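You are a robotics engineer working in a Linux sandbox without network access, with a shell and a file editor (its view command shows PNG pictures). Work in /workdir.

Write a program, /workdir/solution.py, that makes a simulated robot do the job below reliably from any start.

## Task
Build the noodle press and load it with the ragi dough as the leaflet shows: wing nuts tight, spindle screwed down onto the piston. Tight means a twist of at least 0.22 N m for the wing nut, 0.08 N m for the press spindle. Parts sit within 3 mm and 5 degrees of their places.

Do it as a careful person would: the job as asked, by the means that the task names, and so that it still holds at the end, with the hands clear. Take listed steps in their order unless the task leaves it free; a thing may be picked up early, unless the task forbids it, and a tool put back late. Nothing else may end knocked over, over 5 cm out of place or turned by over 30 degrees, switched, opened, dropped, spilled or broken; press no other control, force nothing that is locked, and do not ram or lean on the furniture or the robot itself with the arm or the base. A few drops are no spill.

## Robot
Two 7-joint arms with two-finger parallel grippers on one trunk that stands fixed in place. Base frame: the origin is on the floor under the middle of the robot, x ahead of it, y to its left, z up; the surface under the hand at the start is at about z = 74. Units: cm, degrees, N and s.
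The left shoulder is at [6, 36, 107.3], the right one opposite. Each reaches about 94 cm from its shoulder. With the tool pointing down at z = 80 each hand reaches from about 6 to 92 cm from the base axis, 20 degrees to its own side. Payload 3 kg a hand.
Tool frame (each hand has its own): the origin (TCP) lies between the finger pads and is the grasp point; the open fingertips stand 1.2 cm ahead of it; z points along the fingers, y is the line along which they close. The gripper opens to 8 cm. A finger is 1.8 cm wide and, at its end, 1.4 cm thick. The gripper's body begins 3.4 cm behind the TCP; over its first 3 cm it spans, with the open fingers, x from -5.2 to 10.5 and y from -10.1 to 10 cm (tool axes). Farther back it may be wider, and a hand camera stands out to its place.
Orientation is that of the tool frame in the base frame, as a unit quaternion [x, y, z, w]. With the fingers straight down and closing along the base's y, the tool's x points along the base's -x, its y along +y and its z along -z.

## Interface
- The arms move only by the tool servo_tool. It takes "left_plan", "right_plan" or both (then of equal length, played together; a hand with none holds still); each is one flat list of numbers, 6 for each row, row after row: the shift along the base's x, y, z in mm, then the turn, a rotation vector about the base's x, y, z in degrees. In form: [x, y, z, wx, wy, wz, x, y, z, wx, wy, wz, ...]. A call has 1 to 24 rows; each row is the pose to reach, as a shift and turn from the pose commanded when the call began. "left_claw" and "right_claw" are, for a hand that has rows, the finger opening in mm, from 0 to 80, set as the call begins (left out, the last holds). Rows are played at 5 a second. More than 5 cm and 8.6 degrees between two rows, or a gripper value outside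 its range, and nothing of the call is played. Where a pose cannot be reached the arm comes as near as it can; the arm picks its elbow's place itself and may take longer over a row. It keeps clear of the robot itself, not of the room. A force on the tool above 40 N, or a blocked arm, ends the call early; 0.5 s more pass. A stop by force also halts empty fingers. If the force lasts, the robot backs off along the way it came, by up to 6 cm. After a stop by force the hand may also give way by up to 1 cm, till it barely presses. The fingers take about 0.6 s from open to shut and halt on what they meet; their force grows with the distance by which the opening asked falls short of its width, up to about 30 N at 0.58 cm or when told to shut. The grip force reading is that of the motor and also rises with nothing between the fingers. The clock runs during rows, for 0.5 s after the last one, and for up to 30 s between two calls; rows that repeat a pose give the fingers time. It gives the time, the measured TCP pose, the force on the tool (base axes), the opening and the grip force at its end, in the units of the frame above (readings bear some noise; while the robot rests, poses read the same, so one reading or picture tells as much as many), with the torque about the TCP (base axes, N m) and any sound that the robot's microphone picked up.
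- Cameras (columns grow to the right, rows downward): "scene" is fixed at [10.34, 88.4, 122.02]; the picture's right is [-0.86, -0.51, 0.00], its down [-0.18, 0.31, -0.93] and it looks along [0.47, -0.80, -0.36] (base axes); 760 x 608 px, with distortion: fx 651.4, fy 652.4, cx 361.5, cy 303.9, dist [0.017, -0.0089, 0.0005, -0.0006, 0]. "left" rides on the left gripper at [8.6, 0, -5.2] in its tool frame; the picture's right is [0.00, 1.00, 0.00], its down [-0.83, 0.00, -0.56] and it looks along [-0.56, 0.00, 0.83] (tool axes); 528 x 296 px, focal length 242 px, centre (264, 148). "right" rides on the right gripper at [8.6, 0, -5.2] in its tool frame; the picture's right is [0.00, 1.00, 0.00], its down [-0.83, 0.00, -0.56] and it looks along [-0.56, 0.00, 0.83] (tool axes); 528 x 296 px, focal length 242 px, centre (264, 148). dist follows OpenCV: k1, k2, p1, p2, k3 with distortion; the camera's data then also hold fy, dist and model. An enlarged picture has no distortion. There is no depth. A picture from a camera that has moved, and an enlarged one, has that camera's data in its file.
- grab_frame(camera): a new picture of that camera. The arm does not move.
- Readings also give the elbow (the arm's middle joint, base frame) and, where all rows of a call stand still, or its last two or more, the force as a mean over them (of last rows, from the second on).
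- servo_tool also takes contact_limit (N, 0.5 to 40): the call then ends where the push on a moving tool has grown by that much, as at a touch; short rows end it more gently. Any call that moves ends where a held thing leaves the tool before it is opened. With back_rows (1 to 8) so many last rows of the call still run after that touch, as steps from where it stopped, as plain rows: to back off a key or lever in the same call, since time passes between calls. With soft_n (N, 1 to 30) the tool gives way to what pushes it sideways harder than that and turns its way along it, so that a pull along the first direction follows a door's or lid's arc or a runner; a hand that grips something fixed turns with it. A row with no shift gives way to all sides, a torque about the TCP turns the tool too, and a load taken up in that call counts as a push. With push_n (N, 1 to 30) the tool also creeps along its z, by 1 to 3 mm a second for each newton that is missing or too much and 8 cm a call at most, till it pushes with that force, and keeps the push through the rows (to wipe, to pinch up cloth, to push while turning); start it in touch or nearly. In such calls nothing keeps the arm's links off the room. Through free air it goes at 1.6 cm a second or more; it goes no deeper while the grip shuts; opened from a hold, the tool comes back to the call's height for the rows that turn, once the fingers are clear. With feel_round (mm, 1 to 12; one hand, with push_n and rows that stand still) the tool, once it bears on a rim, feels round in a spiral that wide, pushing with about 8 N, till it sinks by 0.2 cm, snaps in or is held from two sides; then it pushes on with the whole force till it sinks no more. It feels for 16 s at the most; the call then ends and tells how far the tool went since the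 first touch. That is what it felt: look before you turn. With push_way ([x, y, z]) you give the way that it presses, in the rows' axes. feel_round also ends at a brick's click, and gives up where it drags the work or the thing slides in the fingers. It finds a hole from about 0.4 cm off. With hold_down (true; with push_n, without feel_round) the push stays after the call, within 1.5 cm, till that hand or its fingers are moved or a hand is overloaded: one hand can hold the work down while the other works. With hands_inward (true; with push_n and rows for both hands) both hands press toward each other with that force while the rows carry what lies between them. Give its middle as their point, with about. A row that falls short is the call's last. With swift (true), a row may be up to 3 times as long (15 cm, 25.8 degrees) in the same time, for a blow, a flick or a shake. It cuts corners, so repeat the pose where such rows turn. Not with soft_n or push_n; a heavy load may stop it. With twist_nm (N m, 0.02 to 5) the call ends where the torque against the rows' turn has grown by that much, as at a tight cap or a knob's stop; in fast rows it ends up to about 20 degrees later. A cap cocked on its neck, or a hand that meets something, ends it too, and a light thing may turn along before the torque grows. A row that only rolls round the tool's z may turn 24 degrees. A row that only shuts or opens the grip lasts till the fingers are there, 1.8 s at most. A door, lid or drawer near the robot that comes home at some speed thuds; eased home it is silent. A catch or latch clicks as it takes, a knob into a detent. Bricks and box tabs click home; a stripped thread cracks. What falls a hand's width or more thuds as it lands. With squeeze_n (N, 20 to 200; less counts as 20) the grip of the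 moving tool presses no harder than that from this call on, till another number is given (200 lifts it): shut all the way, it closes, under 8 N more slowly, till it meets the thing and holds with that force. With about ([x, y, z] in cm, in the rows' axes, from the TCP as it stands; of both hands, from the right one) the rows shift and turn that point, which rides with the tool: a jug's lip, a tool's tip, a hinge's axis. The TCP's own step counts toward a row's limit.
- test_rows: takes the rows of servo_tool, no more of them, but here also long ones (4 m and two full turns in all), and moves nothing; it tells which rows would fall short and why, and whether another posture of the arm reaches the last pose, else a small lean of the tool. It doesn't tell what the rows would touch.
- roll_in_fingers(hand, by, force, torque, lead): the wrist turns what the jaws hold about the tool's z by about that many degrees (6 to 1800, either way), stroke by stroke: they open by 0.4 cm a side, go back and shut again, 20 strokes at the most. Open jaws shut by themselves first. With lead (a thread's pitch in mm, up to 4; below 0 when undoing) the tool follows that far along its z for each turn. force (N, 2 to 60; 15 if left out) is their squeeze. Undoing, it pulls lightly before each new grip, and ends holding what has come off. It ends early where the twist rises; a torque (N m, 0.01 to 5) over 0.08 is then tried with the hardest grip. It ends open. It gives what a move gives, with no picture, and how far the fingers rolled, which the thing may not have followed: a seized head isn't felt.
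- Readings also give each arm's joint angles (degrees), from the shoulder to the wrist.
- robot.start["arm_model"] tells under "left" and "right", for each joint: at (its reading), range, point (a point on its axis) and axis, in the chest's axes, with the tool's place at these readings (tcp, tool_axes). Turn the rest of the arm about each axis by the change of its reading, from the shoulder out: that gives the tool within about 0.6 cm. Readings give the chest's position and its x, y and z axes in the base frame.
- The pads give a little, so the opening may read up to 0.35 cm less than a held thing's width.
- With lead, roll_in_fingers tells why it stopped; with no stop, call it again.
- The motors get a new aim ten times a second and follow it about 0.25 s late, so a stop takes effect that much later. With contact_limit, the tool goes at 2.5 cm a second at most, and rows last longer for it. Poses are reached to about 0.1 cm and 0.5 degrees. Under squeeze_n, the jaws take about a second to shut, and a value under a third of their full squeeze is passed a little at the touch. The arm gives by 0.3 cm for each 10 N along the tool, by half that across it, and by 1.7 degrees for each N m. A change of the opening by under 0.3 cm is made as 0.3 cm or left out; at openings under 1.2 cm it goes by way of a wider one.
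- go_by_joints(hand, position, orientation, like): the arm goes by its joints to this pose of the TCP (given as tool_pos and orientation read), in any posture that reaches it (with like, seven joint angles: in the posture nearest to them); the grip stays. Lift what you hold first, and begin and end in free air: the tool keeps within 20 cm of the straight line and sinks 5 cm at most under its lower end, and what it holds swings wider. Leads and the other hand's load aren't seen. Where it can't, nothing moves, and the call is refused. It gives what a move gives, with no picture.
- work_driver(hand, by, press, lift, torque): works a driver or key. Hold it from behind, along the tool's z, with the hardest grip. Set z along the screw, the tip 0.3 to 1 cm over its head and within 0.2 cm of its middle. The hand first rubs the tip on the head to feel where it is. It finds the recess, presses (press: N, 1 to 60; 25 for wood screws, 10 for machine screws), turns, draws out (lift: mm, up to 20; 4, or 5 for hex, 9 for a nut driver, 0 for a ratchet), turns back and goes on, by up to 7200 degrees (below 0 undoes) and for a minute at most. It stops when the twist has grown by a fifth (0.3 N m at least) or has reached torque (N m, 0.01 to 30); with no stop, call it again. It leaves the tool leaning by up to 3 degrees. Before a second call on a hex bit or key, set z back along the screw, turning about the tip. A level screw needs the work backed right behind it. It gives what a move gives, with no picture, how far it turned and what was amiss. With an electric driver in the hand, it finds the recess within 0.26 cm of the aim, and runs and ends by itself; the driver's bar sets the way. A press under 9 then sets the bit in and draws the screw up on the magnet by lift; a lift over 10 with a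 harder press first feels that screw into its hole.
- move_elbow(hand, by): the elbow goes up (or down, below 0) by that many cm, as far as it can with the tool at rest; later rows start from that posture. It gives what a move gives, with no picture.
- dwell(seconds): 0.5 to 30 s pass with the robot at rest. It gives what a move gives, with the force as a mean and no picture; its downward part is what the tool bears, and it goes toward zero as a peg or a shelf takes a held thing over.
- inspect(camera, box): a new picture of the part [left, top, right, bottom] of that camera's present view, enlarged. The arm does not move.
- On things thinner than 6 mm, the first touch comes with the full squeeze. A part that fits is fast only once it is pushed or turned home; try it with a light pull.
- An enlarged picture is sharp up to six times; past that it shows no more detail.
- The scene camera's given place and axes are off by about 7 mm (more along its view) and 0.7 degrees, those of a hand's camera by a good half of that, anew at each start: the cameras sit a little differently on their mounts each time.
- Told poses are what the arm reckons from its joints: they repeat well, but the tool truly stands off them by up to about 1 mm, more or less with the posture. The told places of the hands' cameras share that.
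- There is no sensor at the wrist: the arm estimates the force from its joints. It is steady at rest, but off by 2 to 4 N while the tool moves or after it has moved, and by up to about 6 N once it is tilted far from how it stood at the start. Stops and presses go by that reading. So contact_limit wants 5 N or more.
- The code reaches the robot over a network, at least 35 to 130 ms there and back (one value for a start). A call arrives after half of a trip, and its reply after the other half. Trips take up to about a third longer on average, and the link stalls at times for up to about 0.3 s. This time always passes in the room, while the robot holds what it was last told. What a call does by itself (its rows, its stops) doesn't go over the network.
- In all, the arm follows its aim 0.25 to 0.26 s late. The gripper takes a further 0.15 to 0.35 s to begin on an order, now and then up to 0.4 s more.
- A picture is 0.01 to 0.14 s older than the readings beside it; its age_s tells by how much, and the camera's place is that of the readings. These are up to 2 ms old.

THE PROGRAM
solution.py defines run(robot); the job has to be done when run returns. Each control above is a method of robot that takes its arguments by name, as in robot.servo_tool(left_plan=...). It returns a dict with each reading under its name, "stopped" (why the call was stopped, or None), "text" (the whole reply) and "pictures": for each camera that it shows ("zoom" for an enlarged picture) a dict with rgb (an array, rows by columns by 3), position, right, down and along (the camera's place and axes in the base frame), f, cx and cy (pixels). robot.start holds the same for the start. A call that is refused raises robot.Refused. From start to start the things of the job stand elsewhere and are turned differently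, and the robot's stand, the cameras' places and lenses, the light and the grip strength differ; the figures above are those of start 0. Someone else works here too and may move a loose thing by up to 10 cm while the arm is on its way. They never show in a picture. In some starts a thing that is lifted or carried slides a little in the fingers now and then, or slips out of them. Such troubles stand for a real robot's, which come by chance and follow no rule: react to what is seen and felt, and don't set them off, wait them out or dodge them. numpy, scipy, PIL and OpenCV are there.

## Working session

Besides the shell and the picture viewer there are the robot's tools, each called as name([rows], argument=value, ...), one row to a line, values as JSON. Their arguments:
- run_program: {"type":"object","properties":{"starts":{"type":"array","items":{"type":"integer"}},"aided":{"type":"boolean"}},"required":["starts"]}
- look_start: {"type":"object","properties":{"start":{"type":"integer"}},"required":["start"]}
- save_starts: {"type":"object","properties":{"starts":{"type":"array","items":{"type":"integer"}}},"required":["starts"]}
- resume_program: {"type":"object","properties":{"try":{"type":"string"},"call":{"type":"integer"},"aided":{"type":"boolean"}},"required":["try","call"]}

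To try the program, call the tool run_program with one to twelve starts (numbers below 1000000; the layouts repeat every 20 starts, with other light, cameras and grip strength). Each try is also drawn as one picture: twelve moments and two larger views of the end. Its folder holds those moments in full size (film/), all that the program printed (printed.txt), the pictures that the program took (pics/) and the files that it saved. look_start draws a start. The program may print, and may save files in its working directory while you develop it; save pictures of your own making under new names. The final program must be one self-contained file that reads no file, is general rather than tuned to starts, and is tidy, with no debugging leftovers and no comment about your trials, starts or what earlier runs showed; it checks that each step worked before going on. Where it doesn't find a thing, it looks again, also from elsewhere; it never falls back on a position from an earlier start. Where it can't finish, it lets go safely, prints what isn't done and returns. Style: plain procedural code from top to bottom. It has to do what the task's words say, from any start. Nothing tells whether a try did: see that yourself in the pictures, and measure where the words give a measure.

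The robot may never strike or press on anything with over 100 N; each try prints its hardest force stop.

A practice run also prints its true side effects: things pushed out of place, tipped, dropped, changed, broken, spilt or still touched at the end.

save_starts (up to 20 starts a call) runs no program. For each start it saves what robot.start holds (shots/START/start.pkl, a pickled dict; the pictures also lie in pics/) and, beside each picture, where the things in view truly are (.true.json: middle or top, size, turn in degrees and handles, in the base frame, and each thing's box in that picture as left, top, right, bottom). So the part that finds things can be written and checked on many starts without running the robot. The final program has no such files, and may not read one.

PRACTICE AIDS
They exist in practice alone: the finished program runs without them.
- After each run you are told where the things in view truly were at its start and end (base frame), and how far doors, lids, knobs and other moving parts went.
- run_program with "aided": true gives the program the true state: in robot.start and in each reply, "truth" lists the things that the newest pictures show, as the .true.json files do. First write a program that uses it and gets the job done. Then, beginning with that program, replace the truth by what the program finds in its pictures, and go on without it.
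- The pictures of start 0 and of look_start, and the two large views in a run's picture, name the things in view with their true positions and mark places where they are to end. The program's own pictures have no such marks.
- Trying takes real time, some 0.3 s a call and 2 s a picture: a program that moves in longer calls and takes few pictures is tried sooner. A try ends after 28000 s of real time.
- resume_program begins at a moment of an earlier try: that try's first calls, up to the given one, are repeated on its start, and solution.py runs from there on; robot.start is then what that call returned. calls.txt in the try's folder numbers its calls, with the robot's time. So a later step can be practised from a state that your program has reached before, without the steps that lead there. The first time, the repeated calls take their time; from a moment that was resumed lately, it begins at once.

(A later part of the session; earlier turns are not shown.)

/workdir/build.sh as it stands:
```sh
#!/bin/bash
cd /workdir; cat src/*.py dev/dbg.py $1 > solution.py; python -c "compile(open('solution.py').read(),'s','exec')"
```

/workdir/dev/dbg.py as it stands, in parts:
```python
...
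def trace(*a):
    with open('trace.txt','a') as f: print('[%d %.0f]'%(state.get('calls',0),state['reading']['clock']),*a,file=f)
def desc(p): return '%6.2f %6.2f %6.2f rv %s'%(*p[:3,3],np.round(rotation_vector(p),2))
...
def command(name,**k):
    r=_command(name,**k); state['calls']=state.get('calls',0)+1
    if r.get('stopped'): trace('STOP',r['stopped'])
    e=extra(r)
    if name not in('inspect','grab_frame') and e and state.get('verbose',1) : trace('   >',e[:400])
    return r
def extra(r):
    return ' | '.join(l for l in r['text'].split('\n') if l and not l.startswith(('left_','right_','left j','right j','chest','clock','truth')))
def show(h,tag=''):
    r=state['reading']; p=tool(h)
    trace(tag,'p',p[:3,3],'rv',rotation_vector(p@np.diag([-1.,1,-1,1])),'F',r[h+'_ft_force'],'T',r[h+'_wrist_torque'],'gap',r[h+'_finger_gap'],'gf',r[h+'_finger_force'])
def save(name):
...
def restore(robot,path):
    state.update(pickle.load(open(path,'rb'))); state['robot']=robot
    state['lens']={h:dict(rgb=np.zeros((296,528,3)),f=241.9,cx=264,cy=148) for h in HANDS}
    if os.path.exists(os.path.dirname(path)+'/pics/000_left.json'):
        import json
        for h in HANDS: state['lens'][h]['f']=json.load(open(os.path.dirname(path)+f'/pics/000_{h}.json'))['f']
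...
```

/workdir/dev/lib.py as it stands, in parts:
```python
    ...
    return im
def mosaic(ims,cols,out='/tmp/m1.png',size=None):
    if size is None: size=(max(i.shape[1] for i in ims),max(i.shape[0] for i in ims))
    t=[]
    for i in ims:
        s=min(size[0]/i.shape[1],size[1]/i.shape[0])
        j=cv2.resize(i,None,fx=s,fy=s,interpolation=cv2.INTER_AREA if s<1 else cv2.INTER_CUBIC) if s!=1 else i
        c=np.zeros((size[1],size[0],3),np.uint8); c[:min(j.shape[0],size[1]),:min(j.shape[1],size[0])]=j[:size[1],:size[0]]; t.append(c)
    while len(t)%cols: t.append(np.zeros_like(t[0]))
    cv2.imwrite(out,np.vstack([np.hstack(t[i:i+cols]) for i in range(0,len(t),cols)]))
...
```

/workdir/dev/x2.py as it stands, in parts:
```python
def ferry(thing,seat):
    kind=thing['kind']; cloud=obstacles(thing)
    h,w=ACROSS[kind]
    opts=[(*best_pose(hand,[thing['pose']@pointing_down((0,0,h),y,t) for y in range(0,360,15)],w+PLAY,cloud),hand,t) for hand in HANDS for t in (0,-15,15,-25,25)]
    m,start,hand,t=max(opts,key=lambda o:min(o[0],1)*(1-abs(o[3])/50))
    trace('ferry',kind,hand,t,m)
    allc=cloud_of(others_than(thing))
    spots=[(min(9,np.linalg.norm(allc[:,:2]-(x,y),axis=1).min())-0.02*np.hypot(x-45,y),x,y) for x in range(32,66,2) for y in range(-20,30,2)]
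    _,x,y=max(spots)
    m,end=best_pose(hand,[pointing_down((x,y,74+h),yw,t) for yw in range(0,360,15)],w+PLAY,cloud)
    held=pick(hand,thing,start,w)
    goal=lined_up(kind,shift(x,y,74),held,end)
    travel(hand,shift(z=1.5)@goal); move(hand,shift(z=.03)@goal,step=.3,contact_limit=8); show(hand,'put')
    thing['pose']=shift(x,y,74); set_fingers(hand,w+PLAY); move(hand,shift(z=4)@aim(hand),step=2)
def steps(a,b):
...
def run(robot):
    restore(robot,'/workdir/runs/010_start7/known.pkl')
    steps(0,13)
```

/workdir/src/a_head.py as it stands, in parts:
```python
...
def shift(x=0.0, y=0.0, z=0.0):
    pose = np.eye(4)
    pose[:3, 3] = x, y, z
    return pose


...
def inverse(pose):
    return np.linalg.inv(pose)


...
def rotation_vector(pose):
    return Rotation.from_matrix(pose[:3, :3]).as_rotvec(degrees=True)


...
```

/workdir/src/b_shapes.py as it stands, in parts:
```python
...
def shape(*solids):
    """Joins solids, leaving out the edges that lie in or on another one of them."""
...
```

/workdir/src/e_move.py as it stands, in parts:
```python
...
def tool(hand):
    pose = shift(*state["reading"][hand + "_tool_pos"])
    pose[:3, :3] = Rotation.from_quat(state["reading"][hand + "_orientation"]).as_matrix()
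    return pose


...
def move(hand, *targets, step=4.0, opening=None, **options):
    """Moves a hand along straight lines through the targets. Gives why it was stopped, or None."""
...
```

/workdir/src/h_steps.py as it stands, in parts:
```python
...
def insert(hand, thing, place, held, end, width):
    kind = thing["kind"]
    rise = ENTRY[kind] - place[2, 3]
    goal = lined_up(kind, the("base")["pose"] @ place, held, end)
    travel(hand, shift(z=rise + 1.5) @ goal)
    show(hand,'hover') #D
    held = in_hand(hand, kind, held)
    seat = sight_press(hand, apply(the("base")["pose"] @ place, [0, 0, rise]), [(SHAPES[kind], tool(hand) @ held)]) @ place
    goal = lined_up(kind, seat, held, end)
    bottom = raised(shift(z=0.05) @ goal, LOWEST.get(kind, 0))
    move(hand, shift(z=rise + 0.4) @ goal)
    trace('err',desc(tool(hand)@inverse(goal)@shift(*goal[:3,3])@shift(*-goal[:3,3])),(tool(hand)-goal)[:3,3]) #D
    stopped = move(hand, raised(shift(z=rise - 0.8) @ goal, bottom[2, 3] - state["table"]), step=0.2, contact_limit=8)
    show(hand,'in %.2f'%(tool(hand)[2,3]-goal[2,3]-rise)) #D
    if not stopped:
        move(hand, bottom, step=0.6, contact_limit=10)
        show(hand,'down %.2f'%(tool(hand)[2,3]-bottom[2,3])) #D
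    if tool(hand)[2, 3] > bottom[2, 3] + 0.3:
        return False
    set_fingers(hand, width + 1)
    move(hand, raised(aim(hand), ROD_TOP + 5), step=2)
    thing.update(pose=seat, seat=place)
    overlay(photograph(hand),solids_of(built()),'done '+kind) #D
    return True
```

resume_program(try="010_start7", call=59)

```text
start 7: the program ran to its end; ended at 267 s after 114 calls; force stops 0; side effects: press barrel on the floor; picture: runs/011_start7/film.png
truly, at the start (base frame, cm): press base middle [65.6, 15.7, 82.0], turned -91.0 degrees; steel noodle dish middle [47.3, 29.6, 75.2], turned 160.0 degrees; barrel cradle middle [72.5, 33.6, 75.8], turned -89.0 degrees; head plate middle [80.0, 53.3, 75.0], turned -100.0 degrees; press barrel middle [72.1, -12.6, 77.0], turned -139.0 degrees; noodle die middle [52.1, -22.8, 74.6], turned 100.0 degrees; ragi dough middle [49.8, -2.7, 75.9], turned -77.0 degrees; brass piston middle [69.8, -0.5, 75.6], turned -20.0 degrees; black press leg middle [43.2, 6.9, 76.7], turned -44.0 degrees; steel press sleeve middle [79.3, 13.8, 77.1], turned 37.0 degrees; black press leg middle [61.8, -24.6, 76.7], turned -165.0 degrees; steel press sleeve middle [78.9, -21.9, 77.1], turned -62.0 degrees; black press leg middle [61.6, -3.4, 76.7], turned 56.0 degrees; steel press sleeve middle [79.7, 3.2, 77.1], turned -42.0 degrees; wing nut middle [51.7, 18.8, 74.9], turned 47.0 degrees; wing nut middle [58.8, -10.2, 74.9], turned 175.0 degrees
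truly, at the end (base frame, cm): press base middle [65.6, 15.7, 82.0], turned -91.0 degrees; steel noodle dish middle [65.7, 15.8, 77.0], turned 172.0 degrees; barrel cradle middle [67.3, 15.7, 81.7], turned -91.0 degrees; head plate middle [80.0, 53.3, 75.0], turned -100.0 degrees; press barrel middle [62.1, -40.3, 3.0], turned -93.0 degrees; noodle die middle [52.1, -22.8, 74.6], turned 100.0 degrees; ragi dough middle [49.8, -2.7, 75.9], turned -77.0 degrees; brass piston middle [69.8, -0.5, 75.6], turned -20.0 degrees; black press leg middle [62.3, 21.6, 78.5], turned -27.0 degrees; steel press sleeve middle [79.3, 13.8, 77.1], turned 37.0 degrees; black press leg middle [62.1, 9.8, 78.5], turned -137.0 degrees; steel press sleeve middle [78.9, -21.9, 77.1], turned -62.0 degrees; black press leg middle [72.3, 15.6, 78.5], turned 93.0 degrees; steel press sleeve middle [79.7, 3.2, 77.1], turned -42.0 degrees; wing nut middle [51.7, 18.8, 74.9], turned 47.0 degrees; wing nut middle [58.8, -10.2, 74.9], turned 175.0 degrees
```

```bash
cd /workdir; cut -c1-190 runs/011_start7/trace.txt; ls runs/011_start7
```

```text
[59 86] ===== 0 dish
[59 86] route dish [('l', 4.1), ('l', 3.9), ('r', 2.1), ('r', 4.3)]
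[63 97] sight dish  -0.01   0.04  -0.02 rv [ 0.06 -0.06  0.27] 0.97
[65 98] sight dish  -0.03  -0.03  -0.03 rv [ 0.07 -0.06  0.04] 0.95
[67 102] gripped p [42.49 30.85 76.28] rv [-20.54 -15.72  72.88] F [1.1, -0.4, -0.8] T [0.08, -0.11, 0.21] gap 0.38 gf 40.7
[68 102] held dish   0.02   0.11   0.12 rv [ 0.14 -0.45  0.61] 0.84
[70 108] hover p [60.88 15.78 80.16] rv [-19.04 -18.02  87.79] F [1.9, -0.1, -2.0] T [0.19, 0.04, 0.19] gap 0.38 gf 40.4
[71 108] held dish   0.06   0.05  -0.08 rv [-0.39  0.1   0.82] 0.68
[73 108] press  -0.04   0.05  -0.00 rv [0.   0.   0.06] 0.87
[74 109] err  -0.01   0.25   0.81 rv [ 0.12 -0.02 -0.11] [-0.01 -0.04  0.87]
[75 111] in -0.39 p [60.9  15.95 78.15] rv [-19.43 -18.28  87.82] F [1.0, 0.8, -2.7] T [0.05, -0.01, 0.09] gap 0.38 gf 41.1
[76 112] down 0.04 p [60.91 15.96 78.17] rv [-19.43 -18.28  87.82] F [0.9, 0.8, -2.7] T [0.06, -0.01, 0.09] gap 0.38 gf 41.1
[79 116] saved s00 at call 79
[79 116] ===== 1 leg
[79 116] route leg [('l', 5.2), ('r', -4.5)]
[84 128] sight leg   0.08  -0.06  -0.07 rv [-0.05  0.1   4.47] 0.98
[86 130] sight leg   0.05  -0.04  -0.07 rv [-0.06  0.11  4.38] 0.99
[88 134] gripped p [61.6  -3.37 79.04] rv [  0.    -0.23 -37.45] F [-0.5, 2.1, 0.4] T [-0.04, -0.06, 0.13] gap 2.24 gf 40.6
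[89 134] held leg  -0.05  -0.02   0.06 rv [ 0.22  0.03 -0.43] 0.98
[91 138] hover p [72.35 15.61 96.46] rv [  0.12  -0.12 -15.87] F [-0.7, 1.2, -1.7] T [0.0, -0.06, -0.01] gap 2.17 gf 40.9
[92 138] held leg  -0.03  -0.04   0.08 rv [-0.5   0.92 -0.37] 0.99
[94 138] press   0.00  -0.01   0.01 rv [-0.01  0.    0.07] 0.85
[95 140] err  -0.34   0.15  14.83 rv [0.12 0.26 0.01] [ 0.02 -0.01 14.54]
[96 142] in -0.84 p [72.37 15.68 94.22] rv [ -0.46  -0.69 -15.74] F [0.1, 1.5, -0.7] T [0.06, -0.09, 0.15] gap 2.17 gf 40.8
[97 145] down 0.00 p [72.37 15.63 86.92] rv [ -0.46  -0.92 -15.87] F [-0.1, 1.5, -0.5] T [0.06, -0.08, 0.08] gap 2.17 gf 41.9
[100 148] saved s01 at call 100
[100 148] ===== 2 leg
[100 148] route leg [('l', 5.2), ('r', -4.5)]
[102 153] sight leg   0.06  -0.01  -0.12 rv [-0.06  0.04 -4.12] 0.98
[104 154] sight leg   0.12  -0.04  -0.05 rv [-0.01  0.06  4.91] 0.97
[106 158] gripped p [43.25  6.85 79.03] rv [  0.12  -0.12 -32.99] F [-0.5, 1.8, 0.4] T [0.08, -0.15, 0.23] gap 2.24 gf 40.7
[107 158] held leg  -0.08  -0.03   0.07 rv [0.03 0.24 0.09] 1.00
[109 163] hover p [62.21 21.62 96.44] rv [  0.11  -0.11 -15.74] F [1.2, 1.4, -1.8] T [0.14, -0.02, 0.05] gap 2.24 gf 40.8
[110 163] held leg   0.01  -0.02  -0.03 rv [0.16 0.12 0.04] 0.95
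[112 163] press   0.00   0.02   0.03 rv [-0.    0.    0.03] 0.82
[113 164] err  -0.32  -0.13  14.82 rv [-0.06  0.22  0.01] [-0.02 -0.04 14.56]
[114 166] in -0.82 p [62.21 21.64 94.17] rv [  0.11  -0.11 -15.74] F [0.9, 0.9, -0.6] T [0.14, 0.07, 0.2] gap 2.24 gf 40.8
[115 170] down 0.03 p [62.28 21.6  86.95] rv [  0.11  -0.11 -15.74] F [-1.0, 1.4, -1.4] T [0.02, -0.18, 0.09] gap 2.24 gf 41.4
[118 173] saved s02 at call 118
[118 173] ===== 3 leg
[118 173] route leg [('l', -2.0), ('r', 5.2)]
[121 181] sight leg  -0.02   0.06  -0.05 rv [ 0.03  0.05 -3.4 ] 0.97
[123 183] sight leg   0.04   0.03  -0.04 rv [ 0.02  0.05 -3.67] 0.98
[125 187] gripped p [ 61.76 -24.47  79.12] rv [-0.34  0.   16.55] F [0.5, 1.0, -0.5] T [0.01, -0.21, -0.06] gap 2.17 gf 41.0
[126 187] held leg  -0.07   0.10   0.06 rv [ 0.36 -0.02  0.18] 0.99
[128 192] hover p [62.12  9.71 96.61] rv [ 0.12  0.35 44.05] F [0.0, 0.8, -1.7] T [-0.04, -0.11, 0.08] gap 2.17 gf 40.9
[129 192] held leg   0.01  -0.01   0.03 rv [0.15 0.18 0.14] 0.95
[131 192] press  -0.04   0.08   0.02 rv [-0. -0. -0.] 0.81
[132 193] err   0.34   0.31  14.24 rv [ 0.11 -0.25 -0.2 ] [ 0.02 -0.06 14.53]
[133 195] in -0.81 p [62.04  9.77 94.27] rv [ 0.35 -0.23 44.05] F [0.6, 0.6, -1.1] T [-0.03, -0.06, 0.23] gap 2.17 gf 40.8
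[134 199] down 0.02 p [62.02  9.8  86.94] rv [ 0.35 -0.23 44.05] F [0.1, 0.2, 0.0] T [0.1, -0.03, 0.2] gap 2.17 gf 41.1
[137 202] saved s03 at call 137
[137 202] ===== 4 cradle
[137 202] route cradle [('l', 4.9), ('l', 4.9), ('l', 4.7), ('l', 5.1), ('l', 4.7), ('l', 5.2), ('r', -2.0), ('r', -2.0), ('r', -2.0), ('r', -2.0), ('r', -2.0), ('r', -2.0)]
[140 212] sight cradle   0.04   0.01  -0.01 rv [0.01 0.01 0.04] 0.89
[142 213] sight cradle   0.01   0.01   0.01 rv [-0.03  0.   -0.07] 0.96
[144 217] gripped p [71.65 36.93 76.71] rv [  0.11   0.23 -14.48] F [-1.0, 1.4, -0.4] T [0.17, -0.26, 0.07] gap 1.22 gf 41.6
[145 217] held cradle  -0.03   0.03   0.01 rv [ 0.01 -0.13  0.02] 0.98
[147 222] hover p [66.45 18.99 92.74] rv [  0.23   0.23 -15.87] F [-0.5, 1.6, -4.2] T [0.17, -0.2, -0.05] gap 1.22 gf 40.8
[148 222] held cradle  -0.03   0.02   0.06 rv [0.01 0.22 0.03] 0.95
[150 222] press   0.04  -0.00   0.01 rv [-0.01  0.    0.09] 0.87
[151 223] err  -0.28   0.66   9.20 rv [ 0.28  0.16 -0.21] [0.01 0.01 9.1 ]
[152 225] in -0.82 p [66.41 19.   90.51] rv [  0.35   0.23 -15.87] F [0.1, 1.0, -3.2] T [0.17, -0.1, 0.12] gap 1.22 gf 40.9
[153 228] down 0.01 p [66.47 18.97 86.93] rv [  0.35   0.23 -15.87] F [-0.4, 1.4, -2.7] T [0.12, -0.11, 0.04] gap 1.22 gf 40.6
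[156 230] saved s04 at call 156
[156 230] ===== 5 barrel
[156 230] route barrel [('l', -2.0), ('r', -4.5)]
[156 230] ferry barrel right 0 1.486949325645503
[159 240] sight barrel  -0.05   0.07   0.06 rv [-0.02 -0.04  0.98] 0.90
[161 242] sight barrel  -0.03   0.00   0.05 rv [ 0.02 -0.12  0.16] 0.96
[163 245] gripped p [ 72.12 -12.56  79.7 ] rv [-0.23 -0.11 13.21] F [1.0, 0.5, -0.1] T [-0.08, -0.01, 0.15] gap 5.43 gf 40.7
[164 245] held barrel   0.08   0.02  -0.05 rv [ 0.08 -0.21 -0.07] 0.90
[168 254] put p [38.13  3.97 79.76] rv [-0.12  0.   45.03] F [0.7, 1.7, -1.1] T [0.03, -0.07, 0.16] gap 5.4 gf 40.9
[170 257]    > heard: thud
[170 257] route barrel [('l', 7.9), ('r', -4.5)]
[173 267] sight barrel   0.00  -0.05   0.00 rv [ 0.   -0.01  0.65] 0.07
[173 267] FAILED
calls.txt
film
film.png
o0063_sight_dish.jpg
o0065_sight_dish.jpg
o0068_held_dish.jpg
o0071_held_dish.jpg
o0073_press0.jpg
o0073_press1.jpg
o0079_done_dish.jpg
o0084_sight_leg.jpg
o0086_sight_leg.jpg
o0089_held_leg.jpg
o0092_held_leg.jpg
o0094_press0.jpg
o0094_press1.jpg
o0100_done_leg.jpg
o0102_sight_leg.jpg
o0104_sight_leg.jpg
o0107_held_leg.jpg
o0110_held_leg.jpg
o0112_press0.jpg
o0112_press1.jpg
o0118_done_leg.jpg
o0121_sight_leg.jpg
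o0123_sight_leg.jpg
o0126_held_leg.jpg
o0129_held_leg.jpg
o0131_press0.jpg
o0131_press1.jpg
o0137_done_leg.jpg
o0140_sight_cradle.jpg
o0142_sight_cradle.jpg
o0145_held_cradle.jpg
o0148_held_cradle.jpg
o0150_press0.jpg
o0150_press1.jpg
o0156_done_cradle.jpg
o0159_sight_barrel.jpg
o0161_sight_barrel.jpg
o0164_held_barrel.jpg
o0173_sight_barrel.jpg
pics
printed.txt
s00.pkl
s01.pkl
s02.pkl
s03.pkl
s04.pkl
solution.py
trace.txt
```

View /workdir/runs/011_start7/film.png

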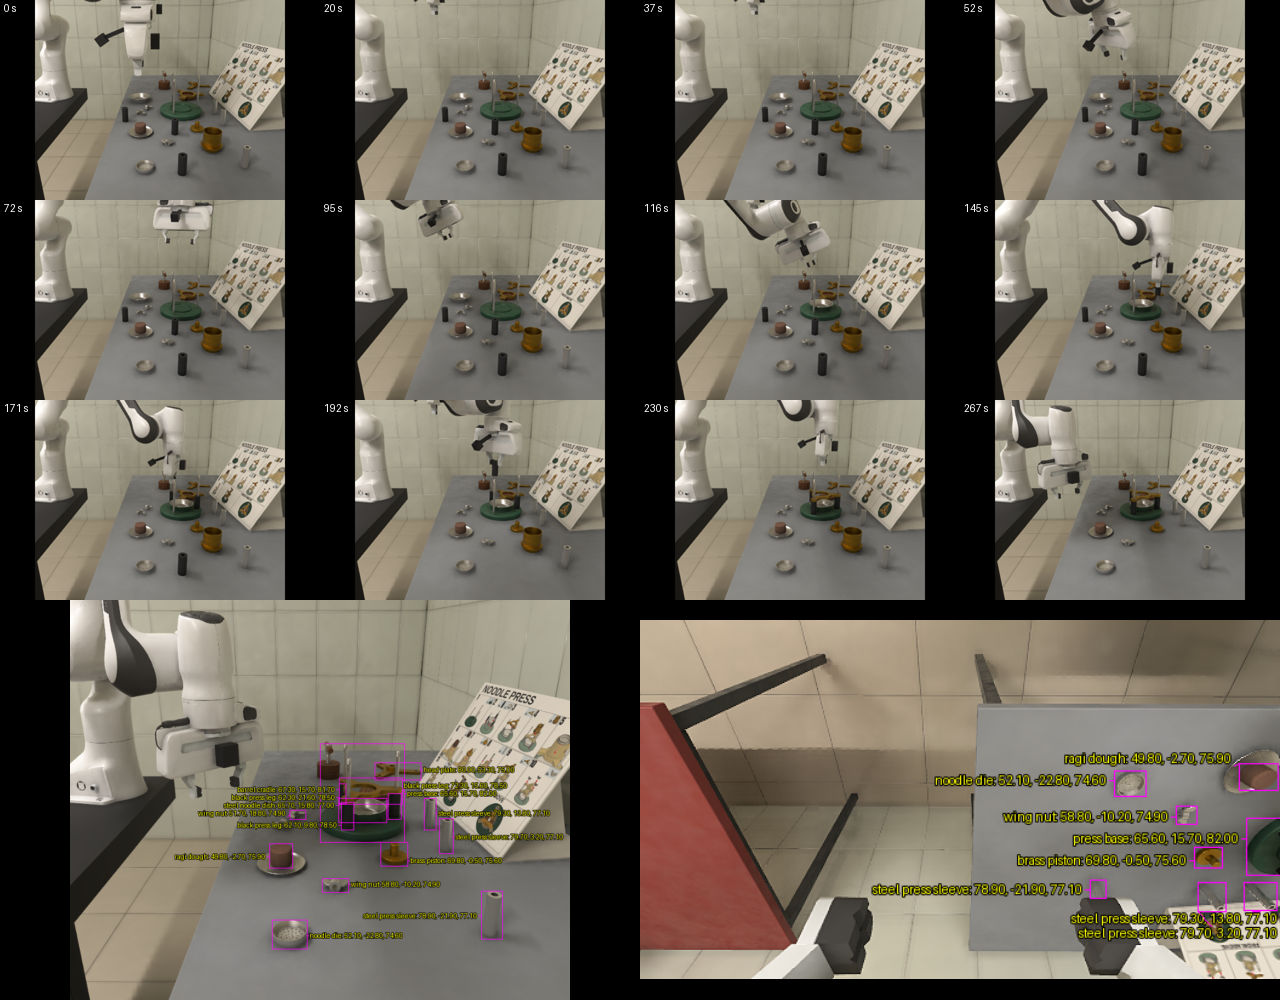

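```bash
cd /workdir; python - <<'E'
s=open('dev/x2.py').read()
s=s.replace("for x in range(32,66,2) for y in range(-20,30,2)]","for x in range(46,66,2) for y in range(-20,30,2)]")
s=s.replace("move(hand,shift(z=.03)@goal,step=.3,contact_limit=8)","move(hand,shift(z=-.3)@goal,step=.15,contact_limit=6)")
s=s.replace("""    restore(robot,'/workdir/runs/010_start7/known.pkl')
    steps(0,13)""","""    restore(robot,'/workdir/runs/011_start7/s04.pkl')
    steps(5,9)""")
open('dev/x2.py','w').write(s)
s=open('src/h_steps.py').read()
s=s.replace("trace('err',desc(tool(hand)@inverse(goal)@shift(*goal[:3,3])@shift(*-goal[:3,3])),(tool(hand)-goal)[:3,3]) #D","trace('err',(tool(hand)-goal)[:3,3]-[0,0,rise],rotation_vector(tool(hand)@inverse(goal))) #D")
open('src/h_steps.py','w').write(s)
s=open('dev/dbg.py').read()
s=s.replace("trace('STOP',r['stopped'])","trace('STOP',r['stopped'][:100])").replace("if l and not l.startswith(('left_',","if l and not l.startswith(('stopped in','left_',")
s=s.replace("'T',r[h+'_wrist_torque'],'gap',r[h+'_finger_gap'],'gf',r[h+'_finger_force'])","'Tz',r[h+'_wrist_torque'][2],'gap',r[h+'_finger_gap'],r[h+'_finger_force'])")
open('dev/dbg.py','w').write(s)
E
./build.sh dev/x2.py; cat > dev/mo.py <<'E'
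import sys,cv2,glob
import numpy as np
fs=sys.argv[2:]; cols=int(sys.argv[1]); w=min(1560//cols,1056); h=w*296//528
t=[]
for f in fs:
    i=cv2.imread(f); s=min(w/i.shape[1],h/i.shape[0]); j=cv2.resize(i,None,fx=s,fy=s,interpolation=cv2.INTER_AREA if s<1 else cv2.INTER_CUBIC)
    c=np.zeros((h,w,3),np.uint8); c[:min(h,j.shape[0]),:min(w,j.shape[1])]=j[:h,:w]; cv2.putText(c,f.split('/')[-1][:-4],(3,14),0,.5,(0,255,255),1); t.append(c)
while len(t)%cols: t.append(np.zeros_like(t[0]))
cv2.imwrite('/tmp/m1.png',np.vstack([np.hstack(t[i:i+cols]) for i in range(0,len(t),cols)]))
E
```

```text
(no output)
```

resume_program(try="011_start7", call=156)

```text
start 7: the program crashed; ended at 256 s after 13 calls; force stops 0; side effects: none; picture: runs/012_start7/film.png
truly, at the start (base frame, cm): press base middle [65.6, 15.7, 82.0], turned -91.0 degrees; steel noodle dish middle [47.3, 29.6, 75.2], turned 160.0 degrees; barrel cradle middle [72.5, 33.6, 75.8], turned -89.0 degrees; head plate middle [80.0, 53.3, 75.0], turned -100.0 degrees; press barrel middle [72.1, -12.6, 77.0], turned -139.0 degrees; noodle die middle [52.1, -22.8, 74.6], turned 100.0 degrees; ragi dough middle [49.8, -2.7, 75.9], turned -77.0 degrees; brass piston middle [69.8, -0.5, 75.6], turned -20.0 degrees; black press leg middle [43.2, 6.9, 76.7], turned -44.0 degrees; steel press sleeve middle [79.3, 13.8, 77.1], turned 37.0 degrees; black press leg middle [61.8, -24.6, 76.7], turned -165.0 degrees; steel press sleeve middle [78.9, -21.9, 77.1], turned -62.0 degrees; black press leg middle [61.6, -3.4, 76.7], turned 56.0 degrees; steel press sleeve middle [79.7, 3.2, 77.1], turned -42.0 degrees; wing nut middle [51.7, 18.8, 74.9], turned 47.0 degrees; wing nut middle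 [58.8, -10.2, 74.9], turned 175.0 degrees
truly, at the end (base frame, cm): press base middle [65.6, 15.7, 82.0], turned -91.0 degrees; steel noodle dish middle [65.7, 15.8, 77.0], turned 172.0 degrees; barrel cradle middle [67.2, 15.7, 81.7], turned -91.0 degrees; head plate middle [80.0, 53.3, 75.0], turned -100.0 degrees; press barrel middle [64.1, -20.2, 77.0], turned -137.0 degrees; noodle die middle [52.1, -22.8, 74.6], turned 100.0 degrees; ragi dough middle [49.8, -2.7, 75.9], turned -77.0 degrees; brass piston middle [69.8, -0.5, 75.6], turned -20.0 degrees; black press leg middle [62.2, 21.6, 78.5], turned -27.0 degrees; steel press sleeve middle [79.3, 13.8, 77.1], turned 37.0 degrees; black press leg middle [62.1, 9.9, 78.5], turned -137.0 degrees; steel press sleeve middle [78.9, -21.9, 77.1], turned -62.0 degrees; black press leg middle [72.4, 15.6, 78.5], turned 91.0 degrees; steel press sleeve middle [79.7, 3.2, 77.1], turned -42.0 degrees; wing nut middle [51.7, 18.8, 74.9], turned 47.0 degrees; wing nut middle [58.8, -10.2, 74.9], turned 175.0 degrees
Traceback (most recent call last):
  File "solution.py", line 1149, in run
    steps(5,9)
    ~~~~~^^^^^
  File "solution.py", line 1143, in steps
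    hand,start,end,width=r
    ^^^^^^^^^^^^^^^^^^^^
TypeError: cannot unpack non-iterable NoneType object
```

```bash
cd /workdir; cut -c1-170 runs/012_start7/trace.txt; cd runs/012_start7; python ../../dev/mo.py 3 ../011_start7/o0071* ../011_start7/o0150_press0.jpg *done*.jpg *held_d*.jpg *held_p*jpg
```

```text
[156 230] ===== 5 barrel
[156 230] route barrel [('l', -2.0), ('r', -4.5)]
[156 230] ferry barrel right 0 1.486949325645503
[159 240] sight barrel  -0.06   0.07   0.04 rv [-0.01 -0.03  1.55] 0.89
[161 242] sight barrel   0.02   0.02   0.04 rv [ 0.03 -0.11  0.14] 0.95
[163 245] gripped p [ 72.08 -12.58  79.68] rv [ 0.11 -0.11 13.21] F [0.9, 0.5, -0.2] Tz 0.15 gap 5.43 40.9
[164 245] held barrel   0.07   0.05  -0.03 rv [ 0.2  -0.22 -0.18] 0.90
[167 253] STOP stopped in row 13 (right hand): the force on the tool changed by as much as was asked; the commanded
[167 253] put p [ 64.03 -20.23  79.7 ] rv [ 0.23  0.23 14.82] F [0.2, 0.5, -1.7] Tz 0.15 gap 5.43 41.4
[169 256] route barrel [('l', -2.0), ('r', -4.5)][ WARN:0@0.020] global loadsave.cpp:275 findDecoder imread_('*done*.jpg'): can't open/read file: check file path/integrity
Traceback (most recent call last):
  File "/workdir/runs/012_start7/../../dev/mo.py", line 6, in <module>
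    i=cv2.imread(f); s=min(w/i.shape[1],h/i.shape[0]); j=cv2.resize(i,None,fx=s,fy=s,interpolation=cv2.INTER_AREA if s<1 else cv2.INTER_CUBIC)
                             ^^^^^^^
AttributeError: 'NoneType' object has no attribute 'shape'
```

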